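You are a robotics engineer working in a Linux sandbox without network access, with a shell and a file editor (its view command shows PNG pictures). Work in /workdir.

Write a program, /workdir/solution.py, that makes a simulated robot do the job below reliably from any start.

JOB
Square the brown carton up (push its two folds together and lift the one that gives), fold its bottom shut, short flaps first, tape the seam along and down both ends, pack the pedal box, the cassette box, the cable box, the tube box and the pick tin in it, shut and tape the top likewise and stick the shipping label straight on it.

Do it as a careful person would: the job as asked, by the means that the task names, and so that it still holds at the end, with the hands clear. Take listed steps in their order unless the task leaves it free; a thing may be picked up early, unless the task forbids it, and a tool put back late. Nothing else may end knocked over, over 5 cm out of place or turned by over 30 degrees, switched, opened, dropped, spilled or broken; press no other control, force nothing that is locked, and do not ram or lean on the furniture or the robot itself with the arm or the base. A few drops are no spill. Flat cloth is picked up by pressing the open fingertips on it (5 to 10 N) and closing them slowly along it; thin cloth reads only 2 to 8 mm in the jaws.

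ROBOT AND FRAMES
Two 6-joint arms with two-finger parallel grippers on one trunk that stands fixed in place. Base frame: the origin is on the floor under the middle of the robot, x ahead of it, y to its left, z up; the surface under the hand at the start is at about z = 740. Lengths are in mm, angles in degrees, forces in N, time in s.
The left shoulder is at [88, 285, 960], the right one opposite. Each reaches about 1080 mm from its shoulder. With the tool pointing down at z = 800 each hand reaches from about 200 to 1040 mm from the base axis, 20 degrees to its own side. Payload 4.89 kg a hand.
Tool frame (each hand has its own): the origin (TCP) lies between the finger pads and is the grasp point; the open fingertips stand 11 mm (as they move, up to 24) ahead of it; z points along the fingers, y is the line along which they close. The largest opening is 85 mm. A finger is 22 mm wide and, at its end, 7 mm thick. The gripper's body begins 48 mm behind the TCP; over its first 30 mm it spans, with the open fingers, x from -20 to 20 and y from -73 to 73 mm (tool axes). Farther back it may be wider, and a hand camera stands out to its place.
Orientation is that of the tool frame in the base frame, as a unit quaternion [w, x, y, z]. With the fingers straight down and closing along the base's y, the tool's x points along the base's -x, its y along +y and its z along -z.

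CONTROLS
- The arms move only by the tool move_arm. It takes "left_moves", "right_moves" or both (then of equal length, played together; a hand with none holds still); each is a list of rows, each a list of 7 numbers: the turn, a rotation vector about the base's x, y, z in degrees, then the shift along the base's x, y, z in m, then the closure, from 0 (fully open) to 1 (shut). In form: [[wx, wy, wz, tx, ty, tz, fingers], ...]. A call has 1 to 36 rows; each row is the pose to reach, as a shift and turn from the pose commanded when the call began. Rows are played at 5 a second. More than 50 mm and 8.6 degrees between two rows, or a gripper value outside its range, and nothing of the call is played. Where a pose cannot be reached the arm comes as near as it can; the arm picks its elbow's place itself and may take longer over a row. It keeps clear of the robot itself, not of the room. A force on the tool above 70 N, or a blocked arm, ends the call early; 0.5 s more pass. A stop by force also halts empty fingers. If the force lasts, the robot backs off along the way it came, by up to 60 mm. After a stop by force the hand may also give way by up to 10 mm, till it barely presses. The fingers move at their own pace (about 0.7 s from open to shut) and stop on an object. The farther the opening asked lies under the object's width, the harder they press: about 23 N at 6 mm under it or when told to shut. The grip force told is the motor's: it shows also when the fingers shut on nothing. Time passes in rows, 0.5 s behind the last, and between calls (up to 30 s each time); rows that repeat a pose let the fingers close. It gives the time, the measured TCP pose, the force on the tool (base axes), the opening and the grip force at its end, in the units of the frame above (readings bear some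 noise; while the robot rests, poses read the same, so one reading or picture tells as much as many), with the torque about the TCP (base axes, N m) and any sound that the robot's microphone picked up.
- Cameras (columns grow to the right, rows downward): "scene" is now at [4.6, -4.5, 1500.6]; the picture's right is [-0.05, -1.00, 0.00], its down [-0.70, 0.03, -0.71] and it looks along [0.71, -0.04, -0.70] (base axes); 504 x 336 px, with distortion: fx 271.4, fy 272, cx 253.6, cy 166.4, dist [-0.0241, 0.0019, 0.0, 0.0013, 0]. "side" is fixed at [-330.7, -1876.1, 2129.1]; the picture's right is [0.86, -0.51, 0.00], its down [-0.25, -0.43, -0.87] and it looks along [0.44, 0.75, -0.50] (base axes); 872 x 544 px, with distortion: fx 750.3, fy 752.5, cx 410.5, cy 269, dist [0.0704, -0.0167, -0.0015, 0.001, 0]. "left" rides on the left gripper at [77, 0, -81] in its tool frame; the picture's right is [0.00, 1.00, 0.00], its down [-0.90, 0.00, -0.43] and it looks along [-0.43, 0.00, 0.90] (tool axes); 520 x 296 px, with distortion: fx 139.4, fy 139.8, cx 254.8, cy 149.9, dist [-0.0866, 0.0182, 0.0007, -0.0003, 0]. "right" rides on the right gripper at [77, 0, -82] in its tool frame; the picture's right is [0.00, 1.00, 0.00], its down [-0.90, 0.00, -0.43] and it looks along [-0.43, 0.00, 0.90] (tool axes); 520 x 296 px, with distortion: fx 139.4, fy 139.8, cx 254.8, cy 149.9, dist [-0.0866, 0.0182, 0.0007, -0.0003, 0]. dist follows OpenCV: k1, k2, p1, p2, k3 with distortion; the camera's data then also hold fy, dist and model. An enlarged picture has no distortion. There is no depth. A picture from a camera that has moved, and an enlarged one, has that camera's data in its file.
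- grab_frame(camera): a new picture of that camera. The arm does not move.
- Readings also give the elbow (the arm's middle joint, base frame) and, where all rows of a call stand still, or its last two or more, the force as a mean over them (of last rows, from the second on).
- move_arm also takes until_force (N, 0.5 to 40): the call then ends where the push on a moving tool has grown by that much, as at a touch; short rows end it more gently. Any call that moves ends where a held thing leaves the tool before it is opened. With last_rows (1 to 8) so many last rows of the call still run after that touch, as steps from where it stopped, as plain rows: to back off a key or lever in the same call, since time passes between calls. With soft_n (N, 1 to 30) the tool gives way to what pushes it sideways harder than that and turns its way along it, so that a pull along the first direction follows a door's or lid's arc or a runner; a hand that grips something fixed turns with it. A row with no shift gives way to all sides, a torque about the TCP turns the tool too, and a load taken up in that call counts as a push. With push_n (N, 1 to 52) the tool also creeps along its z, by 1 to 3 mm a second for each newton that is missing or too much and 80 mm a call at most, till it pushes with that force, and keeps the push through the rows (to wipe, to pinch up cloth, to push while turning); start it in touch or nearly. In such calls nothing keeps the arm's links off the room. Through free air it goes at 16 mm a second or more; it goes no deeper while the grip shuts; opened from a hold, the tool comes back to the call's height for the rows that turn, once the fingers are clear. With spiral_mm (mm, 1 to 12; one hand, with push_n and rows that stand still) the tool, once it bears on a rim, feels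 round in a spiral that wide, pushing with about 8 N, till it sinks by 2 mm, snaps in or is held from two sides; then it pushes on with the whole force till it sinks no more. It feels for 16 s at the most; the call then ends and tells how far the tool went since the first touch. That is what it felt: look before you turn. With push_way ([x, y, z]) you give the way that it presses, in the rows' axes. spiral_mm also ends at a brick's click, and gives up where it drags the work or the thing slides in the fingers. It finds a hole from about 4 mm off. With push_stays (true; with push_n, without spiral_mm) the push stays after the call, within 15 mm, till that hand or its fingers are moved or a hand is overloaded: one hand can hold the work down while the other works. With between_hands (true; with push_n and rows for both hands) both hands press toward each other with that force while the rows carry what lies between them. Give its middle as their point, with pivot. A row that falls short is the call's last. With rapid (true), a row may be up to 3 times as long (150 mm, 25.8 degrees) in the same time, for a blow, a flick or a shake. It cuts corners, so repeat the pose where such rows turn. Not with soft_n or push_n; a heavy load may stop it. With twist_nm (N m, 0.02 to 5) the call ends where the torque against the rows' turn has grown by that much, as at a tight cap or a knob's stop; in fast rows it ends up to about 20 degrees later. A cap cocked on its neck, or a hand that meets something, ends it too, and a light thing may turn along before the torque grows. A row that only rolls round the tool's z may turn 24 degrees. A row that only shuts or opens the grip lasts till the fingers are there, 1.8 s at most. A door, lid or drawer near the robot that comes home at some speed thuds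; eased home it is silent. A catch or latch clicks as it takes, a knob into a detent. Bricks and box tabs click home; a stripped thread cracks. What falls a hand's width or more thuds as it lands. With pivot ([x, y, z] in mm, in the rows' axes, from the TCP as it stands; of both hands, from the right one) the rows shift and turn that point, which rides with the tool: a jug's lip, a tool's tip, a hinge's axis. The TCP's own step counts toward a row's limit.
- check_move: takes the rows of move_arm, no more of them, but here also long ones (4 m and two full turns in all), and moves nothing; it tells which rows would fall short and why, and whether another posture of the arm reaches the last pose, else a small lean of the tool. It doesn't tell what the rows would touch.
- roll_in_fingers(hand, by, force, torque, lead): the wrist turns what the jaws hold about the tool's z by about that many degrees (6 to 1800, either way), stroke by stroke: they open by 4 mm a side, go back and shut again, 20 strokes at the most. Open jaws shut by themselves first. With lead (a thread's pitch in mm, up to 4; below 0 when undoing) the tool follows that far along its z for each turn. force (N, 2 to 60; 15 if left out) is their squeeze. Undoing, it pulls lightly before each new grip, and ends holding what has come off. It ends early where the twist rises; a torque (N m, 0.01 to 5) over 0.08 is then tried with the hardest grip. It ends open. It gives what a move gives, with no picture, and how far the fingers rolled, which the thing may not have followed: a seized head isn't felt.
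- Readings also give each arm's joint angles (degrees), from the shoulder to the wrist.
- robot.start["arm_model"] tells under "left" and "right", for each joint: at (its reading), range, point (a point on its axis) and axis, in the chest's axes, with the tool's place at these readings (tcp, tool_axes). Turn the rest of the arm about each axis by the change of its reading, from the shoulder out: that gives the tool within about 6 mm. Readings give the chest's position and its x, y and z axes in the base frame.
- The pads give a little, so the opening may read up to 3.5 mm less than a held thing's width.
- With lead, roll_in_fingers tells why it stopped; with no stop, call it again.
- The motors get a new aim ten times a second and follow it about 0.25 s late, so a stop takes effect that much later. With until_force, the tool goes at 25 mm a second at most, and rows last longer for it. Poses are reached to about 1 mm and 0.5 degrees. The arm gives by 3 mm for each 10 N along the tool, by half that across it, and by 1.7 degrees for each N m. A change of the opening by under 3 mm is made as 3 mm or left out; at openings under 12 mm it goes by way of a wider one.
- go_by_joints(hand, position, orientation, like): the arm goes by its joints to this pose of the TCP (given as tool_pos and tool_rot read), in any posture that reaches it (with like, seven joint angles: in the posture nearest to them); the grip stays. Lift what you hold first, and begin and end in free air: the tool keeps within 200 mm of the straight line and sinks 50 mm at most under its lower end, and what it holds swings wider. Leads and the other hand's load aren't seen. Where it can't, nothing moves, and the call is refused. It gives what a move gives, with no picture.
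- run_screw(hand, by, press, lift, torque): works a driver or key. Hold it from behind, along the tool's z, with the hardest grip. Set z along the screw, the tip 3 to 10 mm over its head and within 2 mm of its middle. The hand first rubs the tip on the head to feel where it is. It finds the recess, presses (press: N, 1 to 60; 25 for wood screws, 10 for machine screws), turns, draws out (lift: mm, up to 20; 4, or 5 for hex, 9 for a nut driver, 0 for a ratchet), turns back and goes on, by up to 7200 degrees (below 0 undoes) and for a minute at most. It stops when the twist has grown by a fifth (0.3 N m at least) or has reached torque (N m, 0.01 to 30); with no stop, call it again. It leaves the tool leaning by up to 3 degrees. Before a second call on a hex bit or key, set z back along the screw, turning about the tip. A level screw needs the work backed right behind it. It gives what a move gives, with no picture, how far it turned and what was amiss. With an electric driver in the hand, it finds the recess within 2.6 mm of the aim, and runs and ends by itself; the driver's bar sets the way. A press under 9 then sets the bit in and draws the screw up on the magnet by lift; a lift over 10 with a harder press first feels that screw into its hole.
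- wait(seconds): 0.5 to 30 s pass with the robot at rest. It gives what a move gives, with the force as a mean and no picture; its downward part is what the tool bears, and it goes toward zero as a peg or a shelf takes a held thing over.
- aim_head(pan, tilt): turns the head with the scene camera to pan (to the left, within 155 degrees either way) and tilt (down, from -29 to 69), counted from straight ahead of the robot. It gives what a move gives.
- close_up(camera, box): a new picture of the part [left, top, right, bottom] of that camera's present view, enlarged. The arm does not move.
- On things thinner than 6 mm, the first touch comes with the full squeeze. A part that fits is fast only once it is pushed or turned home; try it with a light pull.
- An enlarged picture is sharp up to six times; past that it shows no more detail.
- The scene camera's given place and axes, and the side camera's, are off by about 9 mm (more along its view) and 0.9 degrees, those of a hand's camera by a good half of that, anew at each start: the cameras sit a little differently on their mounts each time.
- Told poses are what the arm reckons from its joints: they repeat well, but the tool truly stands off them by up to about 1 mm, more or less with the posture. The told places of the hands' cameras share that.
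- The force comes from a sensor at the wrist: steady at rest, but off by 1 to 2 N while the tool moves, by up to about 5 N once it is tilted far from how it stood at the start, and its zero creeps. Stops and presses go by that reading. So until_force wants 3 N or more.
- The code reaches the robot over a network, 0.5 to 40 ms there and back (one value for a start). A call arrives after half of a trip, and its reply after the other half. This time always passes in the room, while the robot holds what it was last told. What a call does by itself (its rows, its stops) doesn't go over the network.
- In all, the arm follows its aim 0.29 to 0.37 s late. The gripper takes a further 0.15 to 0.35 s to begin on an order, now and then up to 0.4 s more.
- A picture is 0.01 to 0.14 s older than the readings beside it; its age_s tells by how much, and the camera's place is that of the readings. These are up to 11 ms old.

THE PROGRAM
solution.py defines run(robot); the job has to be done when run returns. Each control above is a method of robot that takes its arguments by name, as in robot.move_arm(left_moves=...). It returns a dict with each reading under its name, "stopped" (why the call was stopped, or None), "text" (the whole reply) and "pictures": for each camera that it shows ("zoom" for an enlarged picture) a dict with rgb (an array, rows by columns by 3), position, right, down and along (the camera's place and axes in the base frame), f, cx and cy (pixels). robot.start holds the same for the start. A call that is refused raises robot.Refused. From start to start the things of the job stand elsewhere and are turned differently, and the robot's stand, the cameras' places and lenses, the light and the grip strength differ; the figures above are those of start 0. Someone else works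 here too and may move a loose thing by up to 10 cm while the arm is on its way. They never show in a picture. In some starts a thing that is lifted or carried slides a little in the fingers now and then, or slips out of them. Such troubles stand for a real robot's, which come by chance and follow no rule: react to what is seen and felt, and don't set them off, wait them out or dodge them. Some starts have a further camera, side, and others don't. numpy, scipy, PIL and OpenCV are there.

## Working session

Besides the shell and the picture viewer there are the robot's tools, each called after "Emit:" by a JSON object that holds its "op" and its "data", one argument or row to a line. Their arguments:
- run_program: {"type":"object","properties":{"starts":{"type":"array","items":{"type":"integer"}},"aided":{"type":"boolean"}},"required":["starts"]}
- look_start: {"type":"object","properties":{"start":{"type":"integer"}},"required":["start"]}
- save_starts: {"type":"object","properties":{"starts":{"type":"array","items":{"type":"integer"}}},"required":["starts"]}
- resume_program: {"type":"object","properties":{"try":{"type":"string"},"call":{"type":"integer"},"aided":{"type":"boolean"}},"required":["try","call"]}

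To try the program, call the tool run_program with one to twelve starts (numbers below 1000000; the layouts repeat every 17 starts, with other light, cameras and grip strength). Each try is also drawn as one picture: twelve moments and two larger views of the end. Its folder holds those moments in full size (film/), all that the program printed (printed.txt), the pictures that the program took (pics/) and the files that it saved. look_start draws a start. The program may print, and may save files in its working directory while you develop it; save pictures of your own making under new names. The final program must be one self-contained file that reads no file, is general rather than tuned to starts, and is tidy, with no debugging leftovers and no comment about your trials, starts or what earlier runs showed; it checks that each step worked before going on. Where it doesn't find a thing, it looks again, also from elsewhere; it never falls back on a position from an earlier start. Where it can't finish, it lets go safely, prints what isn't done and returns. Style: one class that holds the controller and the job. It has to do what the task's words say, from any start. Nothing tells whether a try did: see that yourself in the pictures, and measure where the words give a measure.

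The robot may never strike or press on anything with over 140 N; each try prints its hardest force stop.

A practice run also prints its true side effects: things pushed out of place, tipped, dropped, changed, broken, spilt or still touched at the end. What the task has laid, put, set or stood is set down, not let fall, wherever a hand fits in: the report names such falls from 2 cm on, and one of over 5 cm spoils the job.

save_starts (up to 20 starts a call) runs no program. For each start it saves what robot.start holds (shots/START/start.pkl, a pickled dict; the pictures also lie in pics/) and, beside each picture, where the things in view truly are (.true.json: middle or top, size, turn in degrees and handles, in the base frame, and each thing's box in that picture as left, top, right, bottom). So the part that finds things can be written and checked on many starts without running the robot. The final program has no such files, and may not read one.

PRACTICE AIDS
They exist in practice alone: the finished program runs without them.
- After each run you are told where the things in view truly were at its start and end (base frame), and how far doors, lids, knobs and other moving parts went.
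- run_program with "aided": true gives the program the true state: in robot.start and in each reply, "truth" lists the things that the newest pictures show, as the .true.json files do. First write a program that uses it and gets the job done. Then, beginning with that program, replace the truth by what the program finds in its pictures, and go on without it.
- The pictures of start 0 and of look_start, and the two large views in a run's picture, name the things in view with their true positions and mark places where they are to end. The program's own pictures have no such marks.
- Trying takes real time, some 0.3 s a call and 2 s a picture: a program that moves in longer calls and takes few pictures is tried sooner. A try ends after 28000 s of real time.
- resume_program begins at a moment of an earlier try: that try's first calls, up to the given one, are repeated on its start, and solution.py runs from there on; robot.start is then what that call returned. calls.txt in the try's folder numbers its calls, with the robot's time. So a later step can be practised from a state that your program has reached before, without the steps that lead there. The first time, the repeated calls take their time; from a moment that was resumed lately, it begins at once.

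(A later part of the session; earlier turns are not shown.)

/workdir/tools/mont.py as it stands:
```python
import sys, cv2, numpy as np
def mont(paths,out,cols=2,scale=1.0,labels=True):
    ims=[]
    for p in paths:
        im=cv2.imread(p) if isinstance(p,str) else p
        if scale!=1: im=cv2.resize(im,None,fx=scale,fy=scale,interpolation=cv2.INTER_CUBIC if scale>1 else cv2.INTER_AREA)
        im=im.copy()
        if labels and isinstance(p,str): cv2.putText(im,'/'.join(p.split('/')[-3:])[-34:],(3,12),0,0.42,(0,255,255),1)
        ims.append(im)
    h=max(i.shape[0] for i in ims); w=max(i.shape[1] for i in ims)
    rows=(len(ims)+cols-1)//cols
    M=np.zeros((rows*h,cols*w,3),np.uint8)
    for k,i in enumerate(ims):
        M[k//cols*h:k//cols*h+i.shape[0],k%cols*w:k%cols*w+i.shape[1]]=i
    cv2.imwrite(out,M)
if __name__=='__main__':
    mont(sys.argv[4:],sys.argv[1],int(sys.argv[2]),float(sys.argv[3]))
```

```bash
cd /workdir; ls -R runs | head -50; cut -c1-400 runs/002_start0/printed.txt | head -60 | grep -v "^{'name"; cat runs/002_start0/calls.txt
```

```text
runs:
002_start0

runs/002_start0:
calls.txt
film
film.png
pics
printed.txt
solution.py

runs/002_start0/film:
00_0s.png
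01_0s.png
02_0s.png
03_0s.png
04_0s.png
05_0s.png
06_2s.png
07_2s.png
08_2s.png
09_2s.png
10_2s.png
11_2s.png

runs/002_start0/pics:
000_left.json
000_left.png
000_right.json
000_right.png
000_scene.json
000_scene.png
000_side.json
000_side.png
001_zoom.json
001_zoom.png
002_zoom.json
002_zoom.png
003_zoom.json
003_zoom.png
004_zoom.json
004_zoom.png
005_zoom.json
005_zoom.png
007_right.json
007_right.png
008_zoom.json
008_zoom.png
['Refused', 'start']
/workdir/runs/002_start0 ['.link', 'solution.py', 'printed.txt', 'pics']
{'position': array([   4.6,   -4.5, 1500.6]), 'right': array([-0.049 , -0.9988,  0.    ]), 'down': array([-0.7013,  0.0344, -0.712 ]), 'along': array([ 0.7112, -0.0349, -0.7022]), 'f': 1317.6, 'cx': 279.7, 'cy': 527.6, 'age_s': 0.026, 'rgb': (332, 504, 3)}
{'position': array([ 531.7, -177.6, 1138.8]), 'right': array([-1.7e-03,  1.0e+00,  5.0e-04]), 'down': array([0.903 , 0.0013, 0.4297]), 'along': array([ 0.4297,  0.0012, -0.903 ]), 'f': 332.2, 'cx': 321.5, 'cy': 134.8, 'age_s': 0.024, 'rgb': (295, 520, 3)}
t: 1.8
left_tool_pos: [668.0, 410.2, 1081.3]
left_tool_rot: [0.0, 0.0, 1.0, 0.0]
left_wrist_force: [0.8, -0.6, 0.2]
left_wrist_torque: [0.08, 0.13, 0.01]
left_grip_width: 85.1
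left_grip_force: 0.1
left_joint angles: [-11.8, 14.2, 0.0, 83.0, 97.2, 90.0, -11.8]
left_elbow: [162.9, 435.1, 1372.0]
right_tool_pos: [707.8, -7.5, 1058.2]
right_tool_rot: [-0.001, 0.0, 1.0, -0.001]
right_wrist_force: [-0.3, 0.4, 0.1]
right_wrist_torque: [-0.06, -0.05, 0.0]
right_grip_width: 85.1
right_grip_force: 0.1
right_joint angles: [22.5, 38.5, 0.0, 50.4, 88.8, 90.1, 22.4]
right_elbow: [301.9, -311.9, 1293.2]
right joints allow a turn about the tool's z of: [150.0, -190.0]
chest position: [0.1, -0.2, 960.0]
chest axes: [[1.0, 0.0001, 0.0001], [-0.0001, 1.0, 0.0], [-0.0001, 0.0, 1.0]]
head pan, tilt: [-2.8, 44.6]
dict_keys(['stopped', 'text', 't', 'left_tool_pos', 'left_tool_rot', 'left_wrist_force', 'left_wrist_torque', 'left_grip_width', 'left_grip_force', 'left_joint angles', 'left_elbow', 'right_tool_pos', 'right_tool_rot', 'right_wrist_force', 'right_wrist_torque', 'right_grip_width', 'right_grip_force', 'right_joint angles', 'right_elbow', "right joints allow a turn about the tool's z of", 'chest pos
taken
dict_keys(['stopped', 'text', 'taken', 'truth', 'pictures']) dict_keys(['right'])
{'stopped': None, 'text': 'right hand would fall short: row 1 (row 1: joint 3 at its end (1 is at the shoulder); short by 400.0 mm and 0.0 degrees; no clear posture reaches the last pose from here)', 'right hand would fall short': 'row 1 (row 1: joint 3 at its end (1 is at the shoulder); short by 400.0 mm and 0.0 degrees; no clear posture reaches the last pose from here)', 'truth': [{'name': 'peda
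1 0.1 s close_up
2 0.1 s close_up
3 0.1 s close_up
4 0.1 s close_up
5 0.2 s close_up
6 1.8 s move_arm
7 1.9 s grab_frame
8 1.9 s close_up
9 1.9 s check_move
```

```bash
cd /workdir; P=runs/002_start0/pics; python3 tools/mont.py tmp/m.png 2 1.5 $P/001_zoom.png $P/002_zoom.png $P/003_zoom.png $P/004_zoom.png $P/005_zoom.png $P/008_zoom.png
```

```text
(no output)
```

View /workdir/tmp/m.png

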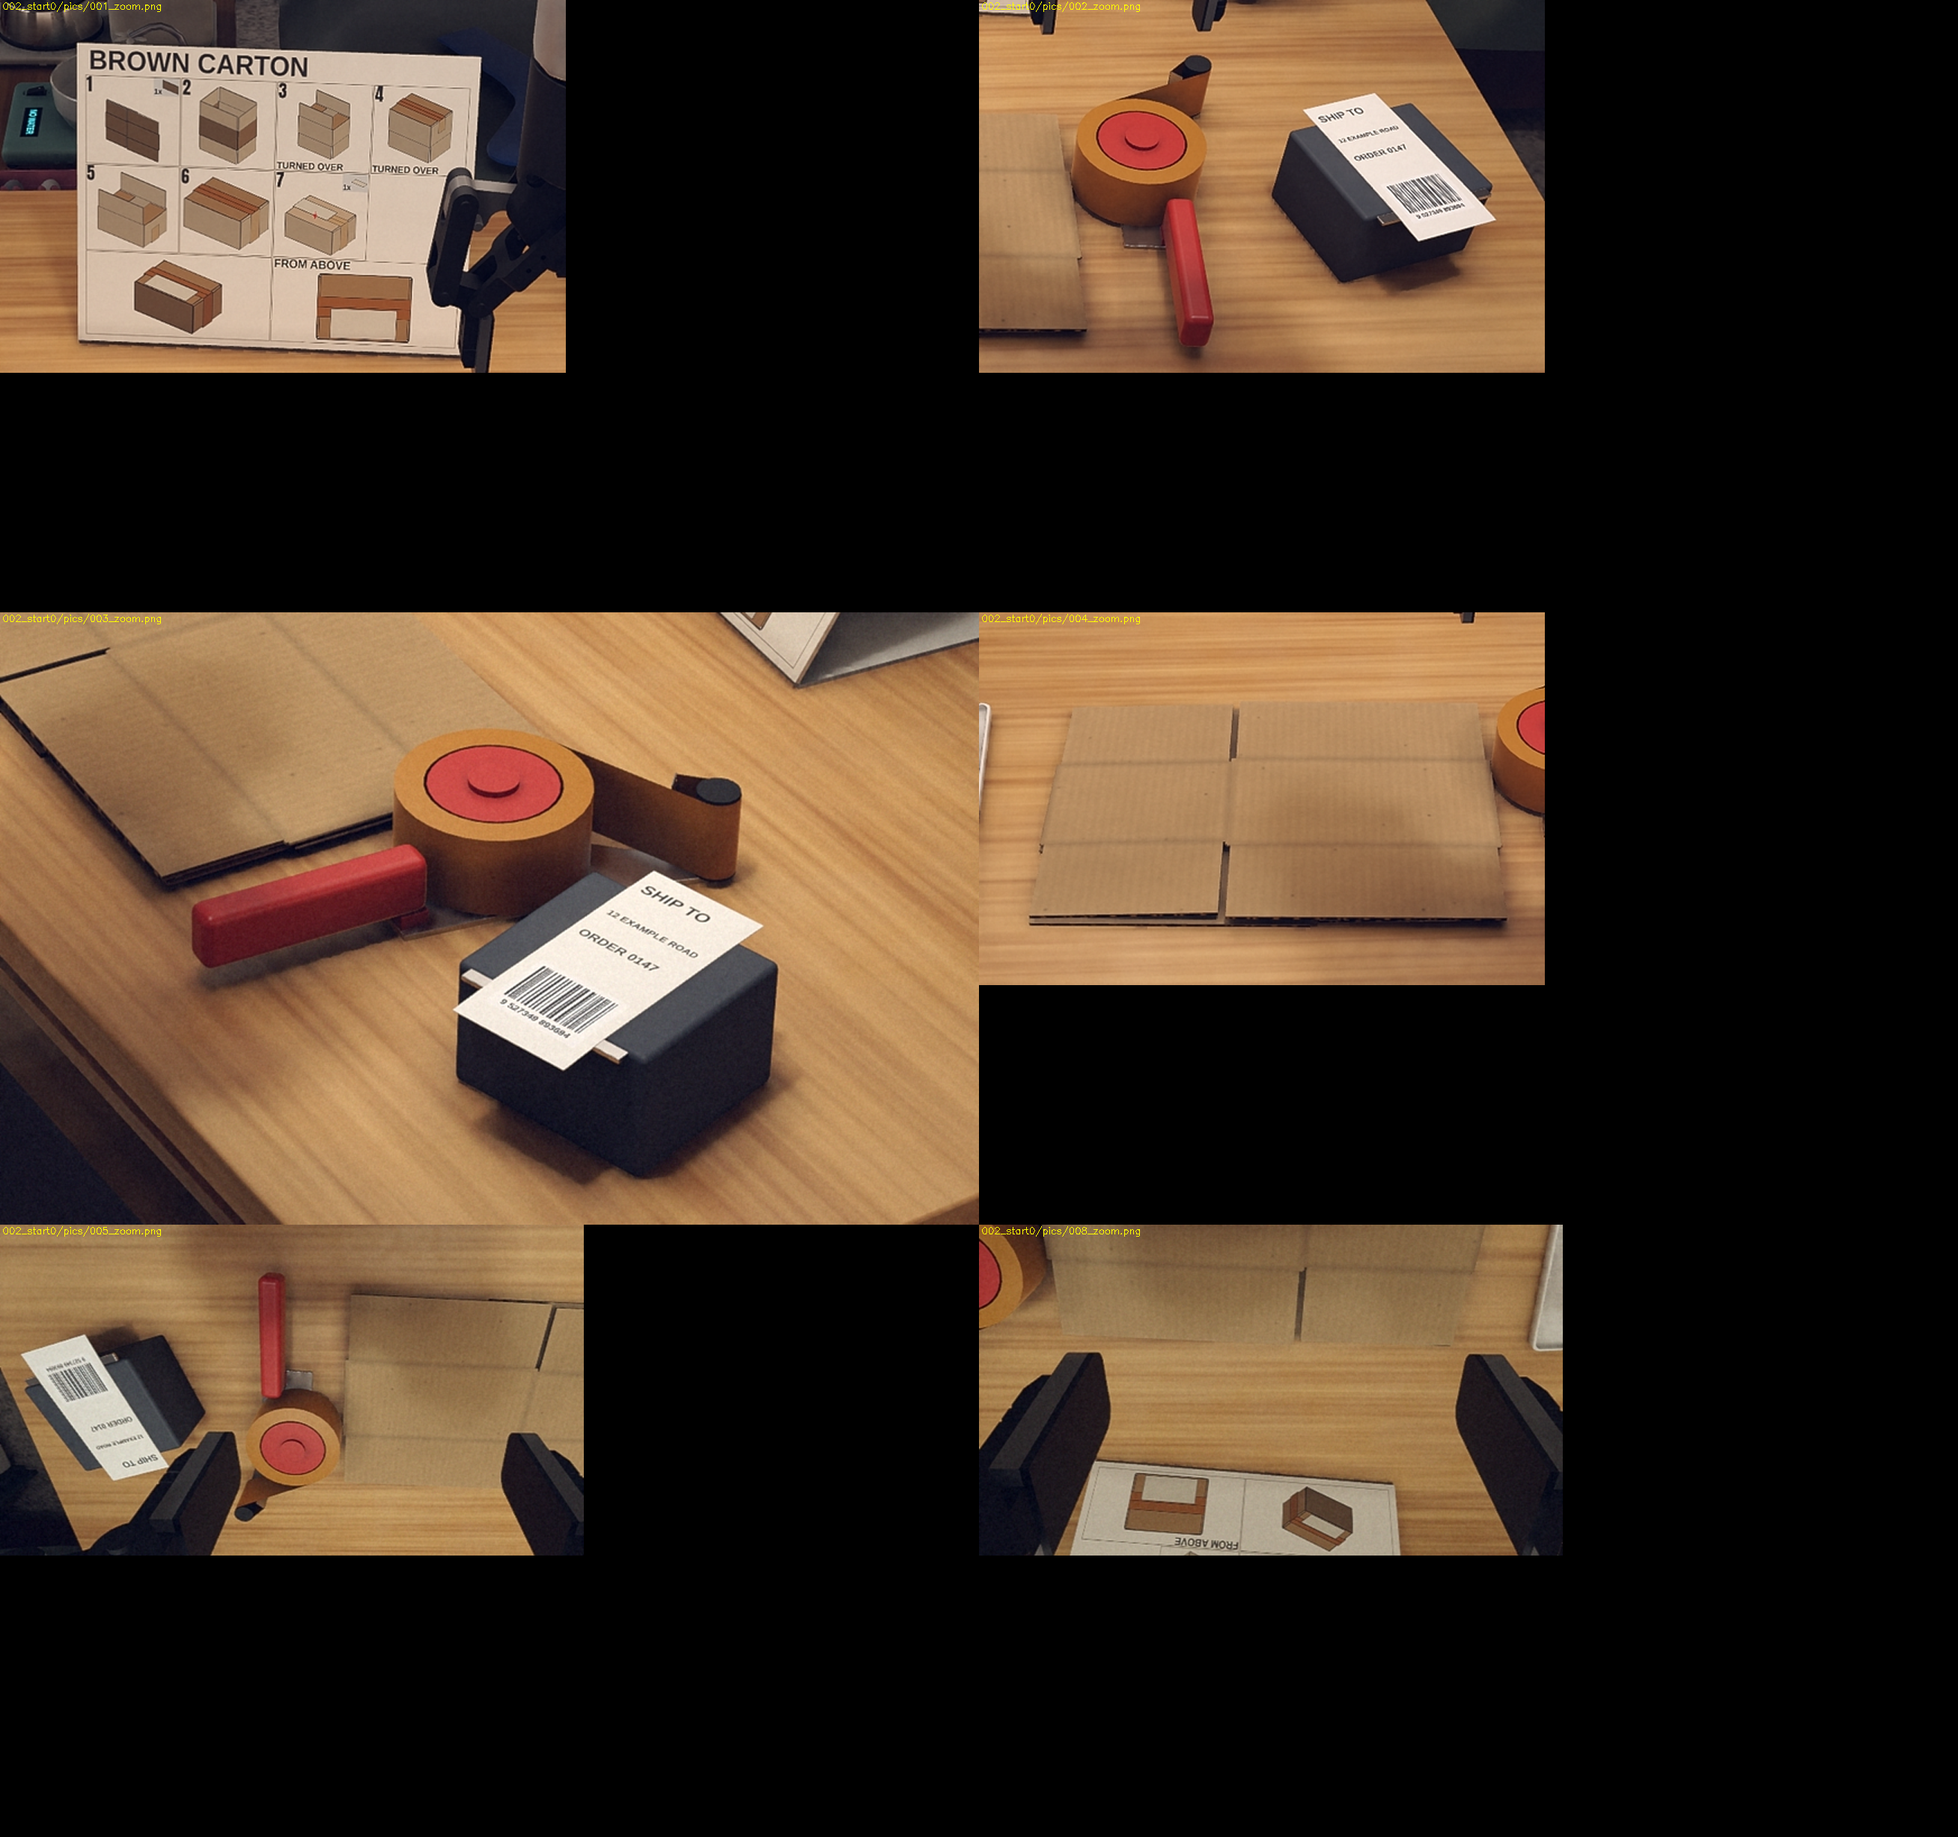

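View /workdir/runs/002_start0/film.png

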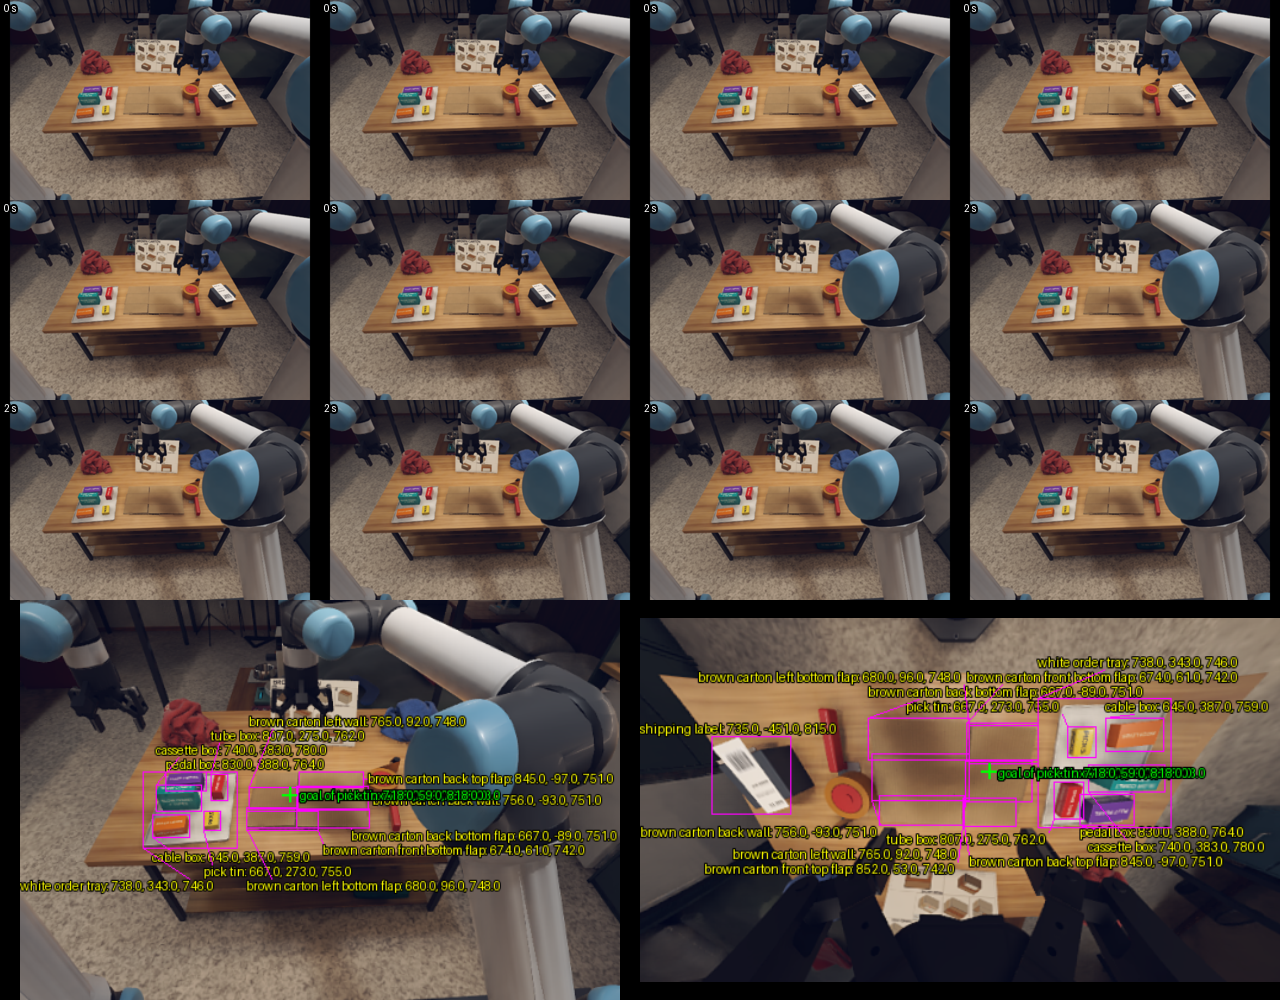

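```bash
cd /workdir
cat > lib.py <<'E'
import numpy as np, cv2, os, json, pickle
from scipy.spatial.transform import Rotation as Rot
np.set_printoptions(precision=1, suppress=True, linewidth=200)
def V(*a): return np.array(a,float)
def unit(v): v=np.asarray(v,float); return v/np.linalg.norm(v)
def rot(axis,deg): return Rot.from_rotvec(unit(axis)*np.radians(deg)).as_matrix()
X,Y,Z=np.eye(3)
def frame(z,y=None,x=None):
    z=unit(z)
    if y is not None:
        y=unit(np.asarray(y,float)-z*np.dot(y,z)); x=np.cross(y,z)
    else:
        x=unit(np.asarray(x,float)-z*np.dot(x,z)); y=np.cross(z,x)
    return np.column_stack([x,y,z])
DOWN=frame(-Z,Y)
def down(yaw=0): return rot(Z,yaw)@DOWN
def q2R(q): return Rot.from_quat([q[1],q[2],q[3],q[0]]).as_matrix()
def R2q(R): q=Rot.from_matrix(R).as_quat(); return [float(q[3]),float(q[0]),float(q[1]),float(q[2])]
def rv(R): return np.degrees(Rot.from_matrix(R).as_rotvec())
L,Rr='left','right'
class B:
    def __init__(s,robot,state=None):
        s.robot=robot; s.r=robot.start; s.T={}; s.n=0
        s.note(robot.start)
        if 'left_tool_pos' not in s.r: s.note(robot.wait(seconds=0.5))
        s.p={h:V(*s.r[h+'_tool_pos']) for h in (L,Rr)}
        s.R={h:q2R(s.r[h+'_tool_rot']) for h in (L,Rr)}
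        s.g={h:(1.0 if s.r[h+'_grip_force']>5 else float(np.clip(1-s.r[h+'_grip_width']/85,0,1))) for h in (L,Rr)}
    def note(s,r):
        for t in r.get('truth',[]) or []: s.T[t['name'].replace('brown carton ','')]=dict(t,stamp=s.n)
        if 'left_tool_pos' in r: s.r=r
        s.n+=1
        return r
    def pos(s,h): return V(*s.r[h+'_tool_pos'])
    def ori(s,h): return q2R(s.r[h+'_tool_rot'])
    def F(s,h): return V(*s.r[h+'_wrist_force'])
    def M(s,h): return V(*s.r[h+'_wrist_torque'])
    def W(s,h): return s.r[h+'_grip_width']
    def sync(s,h): s.p[h]=s.pos(h); s.R[h]=s.ori(h)
    def st(s,tag='',hands=(L,Rr)):
        o=f"[{s.n-1}] t={s.r['t']} {tag}"
        for h in hands: o+=f" | {h[0]} p{s.pos(h)} F{s.F(h)} w{s.W(h)}"
        if s.r.get('stopped'): o+=' STOP '+str(s.r['stopped'])[:150]
        for k in s.r:
            if 'sound' in k or 'heard' in k or 'micro' in k: o+=f' {k}:{s.r[k]}'
        print(o)
    def play(s,paths,**kw):
        """paths: hand -> list of (p,R,g) absolute poses, one per row"""
        n=max(len(v) for v in paths.values())
        paths={h:list(v)+[v[-1]]*(n-len(v)) for h,v in paths.items()}
        for i in range(0,n,36):
            a={}
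            for h,v in paths.items():
                a[h+'_moves']=[[*map(float,rv(R@s.R[h].T)),*map(float,(p-s.p[h])/1000),float(g)] for p,R,g in v[i:i+36]]
            r=s.note(s.robot.move_arm(**a,**kw))
            for h,v in paths.items(): s.p[h],s.R[h],s.g[h]=v[i:i+36][-1]
            if r.get('stopped') or 'short' in r['text']:
                print('  !!',r.get('stopped'),[l for l in r['text'].split('\n') if 'short' in l])
                for h in paths: s.sync(h)
                break
            if 'push_n' in kw or 'soft_n' in kw:
                for h in paths: s.sync(h)
        return r
    def legs(s,h,way,v=40,w=8):
        p,R,g=s.p[h],s.R[h],s.g[h]; out=[]
        for q in way:
            q=tuple(q)+(None,)*3
            p1=p if q[0] is None else V(*q[0]); R1=R if q[1] is None else q[1]; g1=g if q[2] is None else q[2]
            d=Rot.from_matrix(R1@R.T).as_rotvec()
            n=int(max(1,np.ceil(np.linalg.norm(p1-p)/v-1e-6),np.ceil(np.degrees(np.linalg.norm(d))/w-1e-6)))
            for k in range(1,n+1): out.append((p+(p1-p)*k/n,Rot.from_rotvec(d*k/n).as_matrix()@R,g1))
            p,R,g=p1,R1,g1
        return out
    def go(s,h,*way,v=40,w=8,**kw): return s.play({h:s.legs(h,way,v,w)},**kw)
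    def go2(s,lw,rw,v=40,w=8,**kw): return s.play({L:s.legs(L,lw,v,w),Rr:s.legs(Rr,rw,v,w)},**kw)
    def grip(s,h,g,n=2): return s.play({h:[(s.p[h],s.R[h],g)]*n})
    def pic(s,cam): return s.note(s.robot.grab_frame(camera=cam))['pictures'][cam]
    def zoom(s,cam,box): return s.note(s.robot.close_up(camera=cam,box=[int(round(b)) for b in box]))['pictures']['zoom']
    def campose(s,h,eye,at,up):
        """tool pose that puts the hand camera at eye looking at 'at' (up = picture's up)"""
        al=unit(V(*at)-V(*eye)); dn=-unit(V(*up)-al*np.dot(up,al)); rt=np.cross(dn,al)
        C=np.column_stack([[0,1,0],unit([-0.903,0,-0.43]),unit([-0.43,0,0.903])])
        R=np.column_stack([rt,dn,al])@C.T
        return V(*eye)-R@V(77,0,-81),R
    def zoom_at(s,cam,pt,size,c=None):
        if c is None:
            if cam in (L,Rr):
                R=s.ori(cam); c=dict(s.cam0[cam]) if hasattr(s,'cam0') else dict(f=139.4,cx=254.8,cy=149.9,dist=[-0.0866,0.0182,0,0,0])
                c.update(position=s.pos(cam)+R@V(77,0,-81),right=R@Y,down=R@unit([-0.903,0,-0.43]),along=R@unit([-0.43,0,0.903]))
            else: c=s.cams[cam]
        u,v=project(c,V(*pt)); d=np.dot(V(*pt)-c['position'],c['along']); w=size/d*c['f']/2
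        H,Wd={'scene':(336,504),'side':(544,872)}.get(cam,(296,520))
        hh=w*H/Wd
        return s.zoom(cam,[max(0,u-w),max(0,v-hh),min(Wd,u+w),min(H,v+hh)])
    def carton(s,fresh=6):
        print('   ',{k.replace(' flap','').replace('bottom','B').replace('top','T'):round(t['now']) for k,t in s.T.items() if 'now' in t and s.n-t['stamp']<=fresh},{k:(t.get('top',t.get('centre')),t.get('yaw'),t.get('tilt')) for k,t in s.T.items() if k in('inside','brown carton') and s.n-t['stamp']<=fresh})
def project(c,P):
    d=np.asarray(P,float)-np.asarray(c['position']); z=d@np.asarray(c['along']); x=d@np.asarray(c['right'])/z; y=d@np.asarray(c['down'])/z
    if c.get('dist') is not None:
        k1,k2,p1,p2,k3=c['dist']; r2=x*x+y*y; k=1+k1*r2+k2*r2*r2+k3*r2**3
        x,y=x*k+2*p1*x*y+p2*(r2+2*x*x),y*k+p1*(r2+2*y*y)+2*p2*x*y
    return np.stack([c['cx']+c['f']*x,c['cy']+c.get('fy',c['f'])*y],-1)
def ray(c,uv):
    uv=np.asarray(uv,float).reshape(-1,2)
    x=(uv[:,0]-c['cx'])/c['f']; y=(uv[:,1]-c['cy'])/c.get('fy',c['f'])
    if c.get('dist') is not None:
        q=cv2.undistortPointsIter(np.stack([x,y],-1)[:,None],np.eye(3),np.asarray(c['dist'],float),None,None,(3,40,1e-8))[:,0]; x,y=q[:,0],q[:,1]
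    return x[:,None]*np.asarray(c['right'])+y[:,None]*np.asarray(c['down'])+np.asarray(c['along'])
def hit(c,uv,z):
    d=ray(c,uv); return np.asarray(c['position'])+d*((z-c['position'][2])/d[:,2])[:,None]
def load(path):
    c=json.load(open(path.replace('.png','.json'))); c={k:(np.array(v) if isinstance(v,list) else v) for k,v in c.items()}
    c['rgb']=cv2.imread(path)[:,:,::-1].copy(); return c
def tri(obs):
    A=np.zeros((3,3)); b=np.zeros(3); ds=[]
    for c,uv in obs:
        d=unit(ray(c,uv)[0]); P=np.eye(3)-np.outer(d,d); A+=P; b+=P@np.asarray(c['position']); ds.append((P,np.asarray(c['position'])))
    p=np.linalg.solve(A,b); return p,[round(float(np.linalg.norm(P@(p-o))),1) for P,o in ds]
def ortho(c,o,u,v,w,h,res=1.0):
    """resample picture on the plane o + a*u + b*v, a in +-w/2 (right), b in +-h/2 (down)"""
    a,b=np.meshgrid((np.arange(int(w/res))+.5)*res-w/2,(np.arange(int(h/res))+.5)*res-h/2)
    P=V(*o)+a[...,None]*V(*u)+b[...,None]*V(*v); q=project(c,P).astype(np.float32)
    return cv2.remap(c['rgb'],q[...,0],q[...,1],cv2.INTER_CUBIC)
E
cat > solution.py <<'E'
import sys; sys.path.insert(0,'/workdir')
from lib import *
def run(robot):
    b=B(robot); b.cams=robot.start['pictures']
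    robot.close_up(camera='scene',box=[208,70,262,106])
    robot.close_up(camera='scene',box=[208,88,286,126])
    # card with right hand cam
    p,R=b.campose(Rr,[830,0,1010],[1060,0,830],-X)
    b.go(Rr,(p,R)); b.st('card',[Rr]); b.zoom_at(Rr,[1060,0,830],400)
    # gun from above
    b.go(Rr,([800,-270,1000],DOWN))
    for eye,at,up in [([850,-270,960],[850,-270,770],-X),([700,-270,980],[720,-270,770],-X),([820,-130,880],[860,-280,770],-Z),([740,-330,900],[860,-280,770],-Z)]:
        p,R=b.campose(Rr,eye,at,up); print(p)
        b.go(Rr,(np.r_[p[:2],max(p[2],950)],R),(p,R)); b.st('gun',[Rr]); b.zoom_at(Rr,at,260)
E
```

```text
(no output)
```

```bash
cd /workdir; python3 - <<'E'
from lib import *
class D: pass
b=B.__new__(B)
for eye,at,up in [([830,0,1010],[1060,0,830],-X),([850,-270,960],[850,-270,770],-X),([700,-270,980],[720,-270,770],-X),([820,-130,880],[860,-280,770],-Z),([740,-330,900],[860,-280,770],-Z)]:
    p,R=b.campose(Rr,eye,at,up); print(p,R[:,2].round(2)*100,R[:,0].round(2)*100)
E
```

```text
[935.    0.  971.8] [ 45.   0. -90.] [-90.   0. -45.]
[ 884.7 -270.   853.8] [-43.   0. -90.] [-90.   0.  43.]
[ 744.6 -270.   877.5] [-34.   0. -94.] [-94.   0.  34.]
[ 847.5 -233.1  846.9] [ 13. -47. -87.] [-22.  84. -49.]
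[ 832.  -291.7  849.4] [ 31.  13. -94.] [-87. -36. -33.]
```

Emit:
{"op": "run_program", "data": {
  "starts": [0]
}}

```text
start 0: the program ran to its end; ended at 16 s after 13 calls; force stops 0; side effects: none; picture: runs/003_start0/film.png
truly, at the start (base frame, mm): pedal box middle [830.0, 388.0, 764.0], turned -84.0 degrees; brown carton inside top [718.0, 59.0, 818.0], turned -93.0 degrees; cassette box middle [740.0, 383.0, 780.0], turned -89.0 degrees; cable box middle [645.0, 387.0, 759.0], turned -83.0 degrees; tube box middle [807.0, 275.0, 762.0], turned 1.0 degrees; pick tin middle [667.0, 273.0, 755.0], turned 7.0 degrees; shipping label middle [735.0, -451.0, 815.0], turned -74.0 degrees; brown carton right bottom flap middle [670.0, -124.0, 744.0], turned to -0.0 degrees (shut 90.0, open 0.0); brown carton back bottom flap middle [667.0, -89.0, 751.0], turned to 0.0 degrees (shut 90.0, open 0.0); red tape gun middle [756.0, -267.0, 769.0], turned -5.0 degrees; brown carton back wall middle [756.0, -93.0, 751.0], turned to 178.0 degrees (shut 90.0, open 0.0); white order tray middle [738.0, 343.0, 746.0], turned -87.0 degrees; brown carton back top flap middle [845.0, -97.0, 751.0], turned to 0.0 degrees (shut 90.0, open 0.0); brown carton front bottom flap middle [674.0, 61.0, 742.0], turned to 0.0 degrees (shut 90.0, open 0.0); label feeder middle [738.0, -451.0, 777.0], turned -74.0 degrees; brown carton left bottom flap middle [680.0, 96.0, 748.0], turned to 0.0 degrees (shut 90.0, open 0.0)
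truly, at the end (base frame, mm): pedal box middle [830.0, 388.0, 764.0], turned -84.0 degrees; brown carton inside top [718.0, 59.0, 818.0], turned -93.0 degrees; cassette box middle [740.0, 383.0, 780.0], turned -89.0 degrees; cable box middle [645.0, 387.0, 759.0], turned -83.0 degrees; tube box middle [807.0, 275.0, 762.0], turned 1.0 degrees; pick tin middle [667.0, 273.0, 755.0], turned 7.0 degrees; shipping label middle [735.0, -451.0, 815.0], turned -74.0 degrees; red tape gun middle [756.0, -267.0, 769.0], turned -5.0 degrees; label feeder middle [738.0, -451.0, 777.0], turned -74.0 degrees; brown carton right wall middle [754.0, -128.0, 744.0], turned to 2.0 degrees (shut 90.0, open 0.0); brown carton back top flap middle [845.0, -97.0, 751.0], turned to 0.0 degrees (shut 90.0, open 0.0); brown carton back wall middle [756.0, -93.0, 751.0], turned to 178.0 degrees (shut 90.0, open 0.0); brown carton right bottom flap middle [670.0, -124.0, 744.0], turned to -0.0 degrees (shut 90.0, open 0.0); brown carton back bottom flap middle [667.0, -89.0, 751.0], turned to 0.0 degrees (shut 90.0, open 0.0); beige project board middle [971.0, -303.0, 540.0], turned -90.0 degrees; white order tray middle [738.0, 343.0, 746.0], turned -87.0 degrees
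truly, parts that move: brown carton right bottom flap turns from 90 (shut) to 0 (open) degrees: -0 at the start, -0 to -0 on the way, -0 at the end; brown carton back bottom flap turns from 90 (shut) to 0 (open) degrees: 0 at the start, 0 to 0 on the way, 0 at the end; brown carton back wall turns from 90 (shut) to 0 (open) degrees: 178 at the start, 178 to 178 on the way, 178 at the end; brown carton back top flap turns from 90 (shut) to 0 (open) degrees: 0 at the start, 0 to 0 on the way, 0 at the end; brown carton front bottom flap turns from 90 (shut) to 0 (open) degrees: 0 at the start, 0 to 0 on the way, 0 at the end; brown carton left bottom flap turns from 90 (shut) to 0 (open) degrees: 0 at the start, 0 to 0 on the way, 0 at the end; brown carton left top flap turns from 90 (shut) to 0 (open) degrees: 0 at the start, 0 to 0 on the way, 0 at the end; brown carton left wall turns from 90 (shut) to 0 (open) degrees: 2 at the start, 2 to 2 on the way, 2 at the end
[1] t=2.9 card | r p[934.4   0.9 971.1] F[-1.2  0.4 -0.7] w85.1
[ 884.7 -270.   853.8]
  !! None ['right hand out of reach, approached as far as the arm can: row 3 (row 3: joint 3 at its end (1 is at the shoulder); short by 10.0 mm and 2.0 degrees)']
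[4] t=6.5 gun | r p[ 855.8 -270.3  967.8] F[ 0.2 -0.5  1. ] w85.1
[ 744.6 -270.   877.5]
[6] t=8.3 gun | r p[ 743.8 -269.5  876.7] F[ 0.5 -0.5  0.7] w85.1
[ 847.5 -233.1  846.9]
[8] t=11.8 gun | r p[ 847.  -232.6  845.7] F[-0.3  0.7  0. ] w85.1
[ 832.  -291.7  849.4]
[10] t=15.7 gun | r p[ 831.2 -290.9  848.5] F[-0.5  0.4  0.7] w85.1
```

```bash
cd /workdir; R=$(ls -d runs/* | tail -1); cat $R/printed.txt; python3 tools/mont.py tmp/m.png 3 1.25 $R/pics/*zoom.png
```

```text
[1] t=2.9 card | r p[934.4   0.9 971.1] F[-1.2  0.4 -0.7] w85.1
[ 884.7 -270.   853.8]
  !! None ['right hand out of reach, approached as far as the arm can: row 3 (row 3: joint 3 at its end (1 is at the shoulder); short by 10.0 mm and 2.0 degrees)']
[4] t=6.5 gun | r p[ 855.8 -270.3  967.8] F[ 0.2 -0.5  1. ] w85.1
[ 744.6 -270.   877.5]
[6] t=8.3 gun | r p[ 743.8 -269.5  876.7] F[ 0.5 -0.5  0.7] w85.1
[ 847.5 -233.1  846.9]
[8] t=11.8 gun | r p[ 847.  -232.6  845.7] F[-0.3  0.7  0. ] w85.1
[ 832.  -291.7  849.4]
[10] t=15.7 gun | r p[ 831.2 -290.9  848.5] F[-0.5  0.4  0.7] w85.1
```

View /workdir/tmp/m.png

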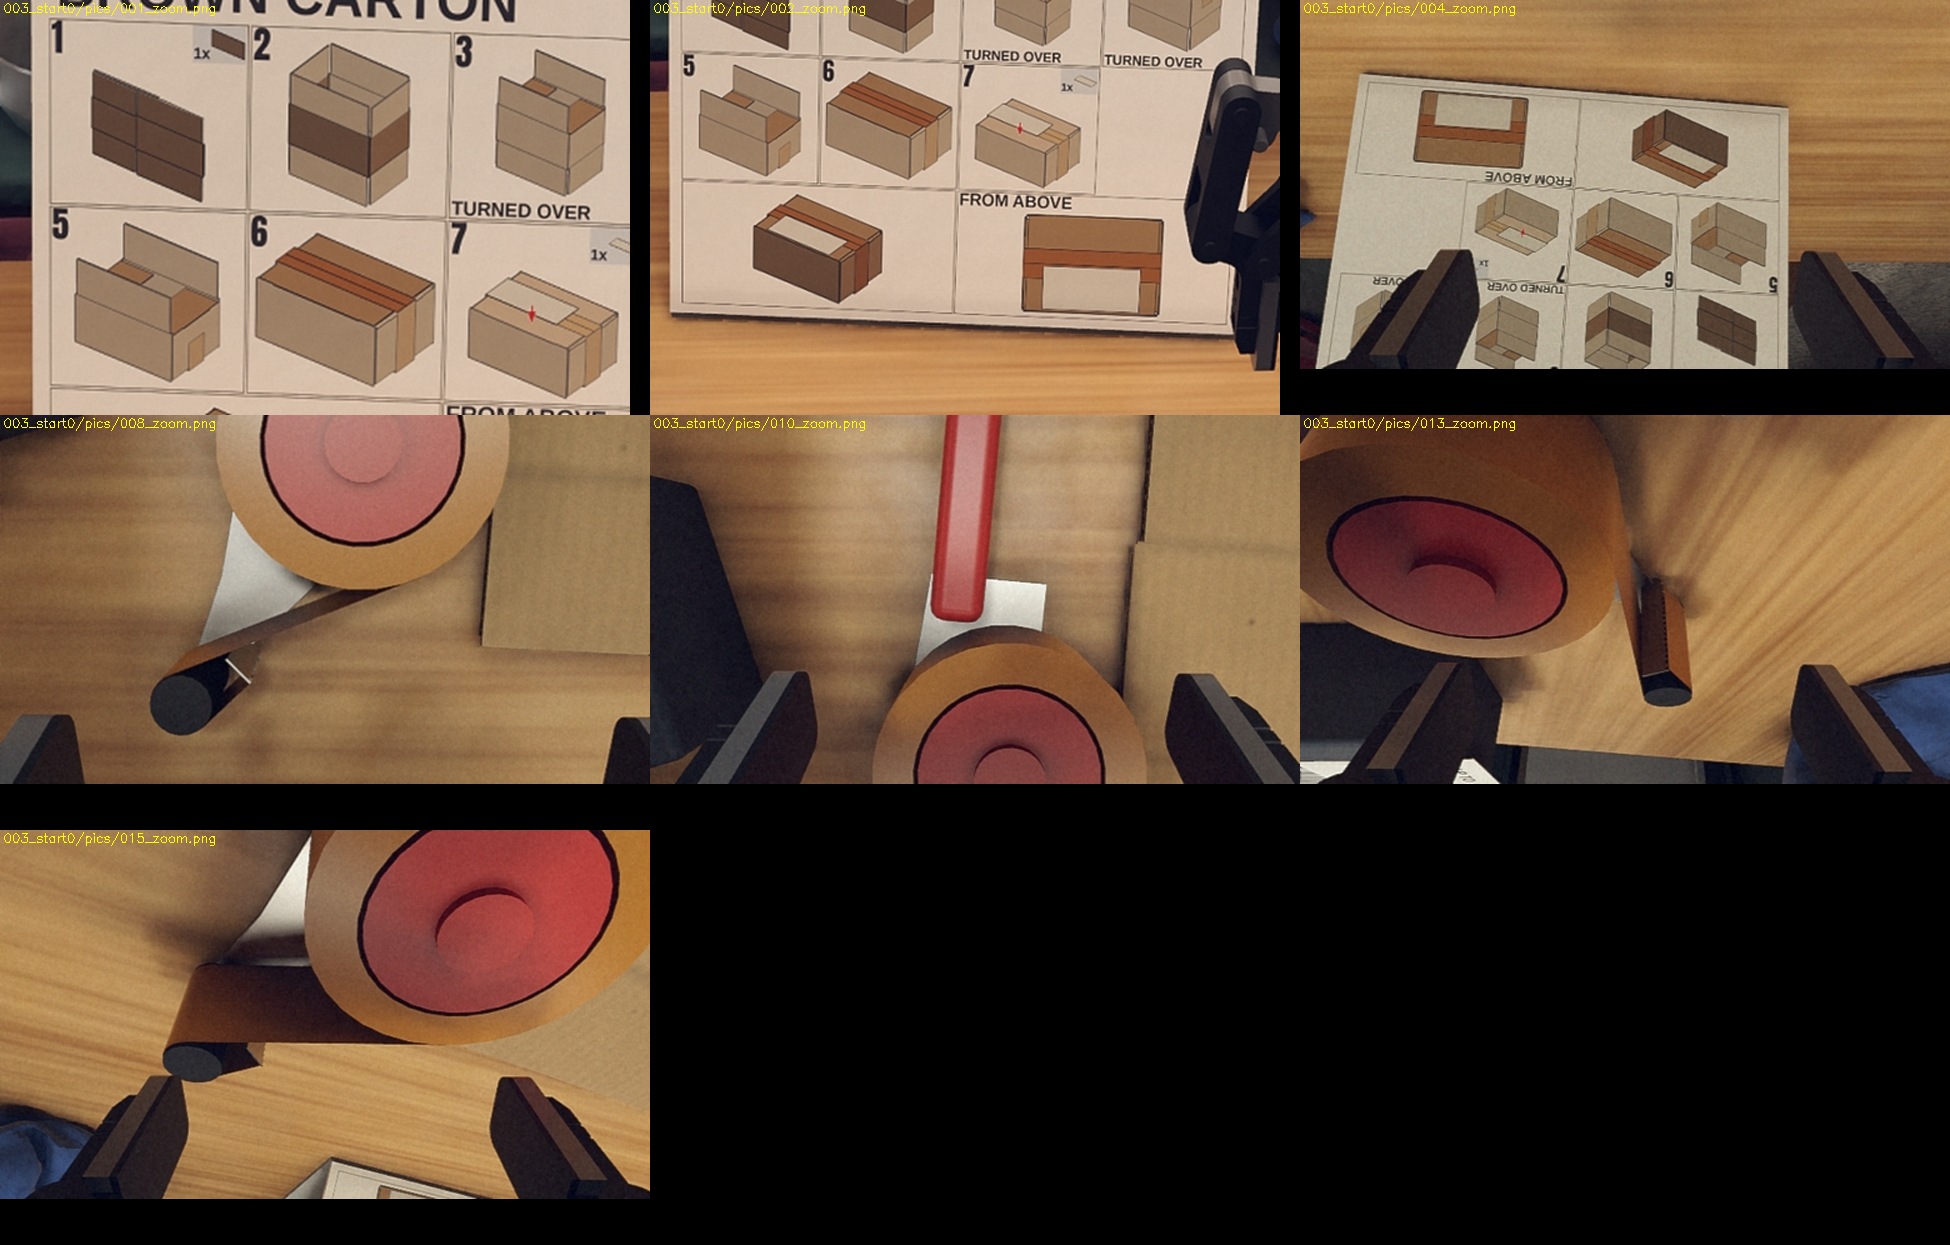

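```bash
cd /workdir; python3 - <<'E'
from lib import *
from tools.mont import mont
P='runs/003_start0/pics/'
a=load(P+'008_zoom.png'); b=load(P+'010_zoom.png'); c=load(P+'013_zoom.png'); d=load(P+'015_zoom.png')
f=1/1.25
def uv(x,y,ox,oy): return ((x-ox)*f,(y-oy)*f)
print('roller top',tri([(a,uv(181,704,0,415)),(c,uv(1667,693,1300,415)),(d,uv(193,1064,0,830))]))
print('hub top',tri([(a,uv(362,446,0,415)),(b,uv(1010,778,650,415)),(c,uv(1452,590,1300,415)),(d,uv(485,932,0,830))]))
print('blade tip',tri([(a,uv(251,683,0,415)),(d,uv(263,1065,0,830))]))
print('blade root',tri([(a,uv(226,659,0,415)),(d,uv(240,1043,0,830))]))
e=load('runs/002_start0/pics/005_zoom.png'); g=load('runs/002_start0/pics/003_zoom.png')
ims=[]
for cam,z in ((a,793),(b,781),(e,781)):
    im=ortho(cam,[756,-267,z],-Y,-X,160,340,0.4)[:,:,::-1].copy()
    for k in range(-4,5): cv2.line(im,(int(200+k*50),0),(int(200+k*50),850),(0,255,0) if k==0 else (120,120,120),1)
    for k in range(-8,9): cv2.line(im,(0,int(425+k*50)),(400,int(425+k*50)),(0,255,0) if k==0 else (120,120,120),1)
    ims.append(im)
mont(ims,'tmp/m.png',3)
E
```

```text
roller top (array([ 891.7, -324.8,  788.5]), [2.9, 3.1, 0.7])
hub top (array([ 791.7, -256.2,  790.5]), [1.9, 2.6, 5.5, 1.1])
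blade tip (array([ 880.4, -298. ,  788.6]), [0.8, 0.8])
blade root (array([ 871.6, -308.9,  787.2]), [2.0, 2.0])
```

View /workdir/tmp/m.png

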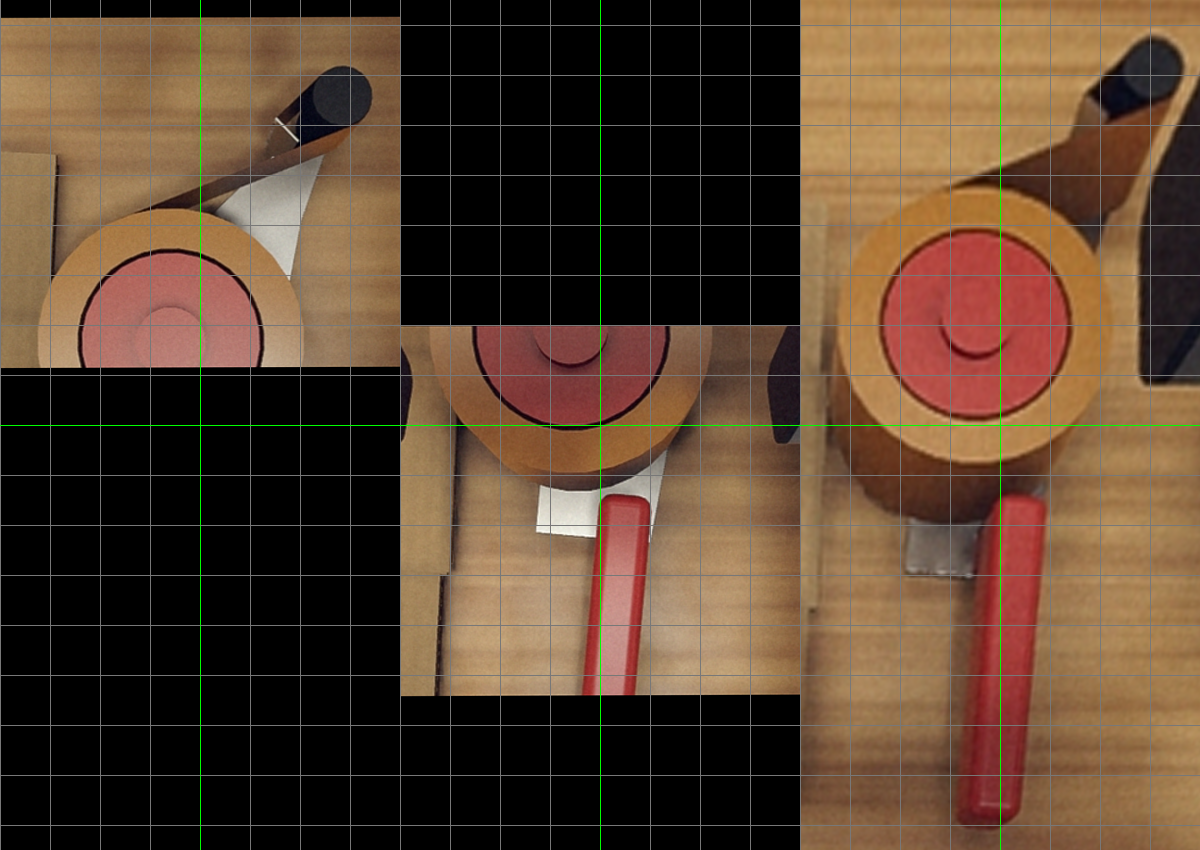

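```bash
cd /workdir
cat > solution.py <<'E'
import sys; sys.path.insert(0,'/workdir')
from lib import *
def run(robot):
    b=B(robot); b.cams=robot.start['pictures']
    c=V(760,-18,0); yaw=-3; e=rot(Z,yaw)@Y
    b.go2([(c+e*110+Z*800,down(0),1)],[(c-e*110+Z*800,down(0),1)]); b.st('above')
    b.go(L,(b.p[L]-Z*40,),v=4,until_force=6); b.st('touchL')
    b.go(Rr,(b.p[Rr]-Z*40,),v=4,until_force=6); b.st('touchR')
    c2=V(690,0,0)
    b.go2([(c2+Y*110+Z*b.p[L][2],down(3))],[(c2-Y*110+Z*b.p[Rr][2],down(3))],v=8); b.st('dragged'); b.carton()
    b.go2([(b.p[L]+Z*60,)],[(b.p[Rr]+Z*60,)]); b.carton()
    b.go2([(c2+Y*205+Z*820,down(0))],[(c2-Y*205+Z*820,down(0))])
    b.go2([(c2+Y*205+Z*780,down(0))],[(c2-Y*205+Z*780,down(0))])
    b.go(L,(b.p[L]-Z*30,),v=3,until_force=4); b.st('tableL')
    b.go(Rr,(b.p[Rr]-Z*30,),v=3,until_force=4); b.st('tableR')
    b.go2([(b.p[L]+Z*2,)],[(b.p[Rr]+Z*2,)]); b.st(); b.carton()
    for k in b.T:
        if 'now' in b.T[k]: print(k,b.T[k]['pivot'],b.T[k]['centre'],b.T[k]['axis'])
    b.zoom_at('scene',c2+Z*760,600)
    b.zoom_at('side',c2+Z*760,600)
E
```

```text
(no output)
```

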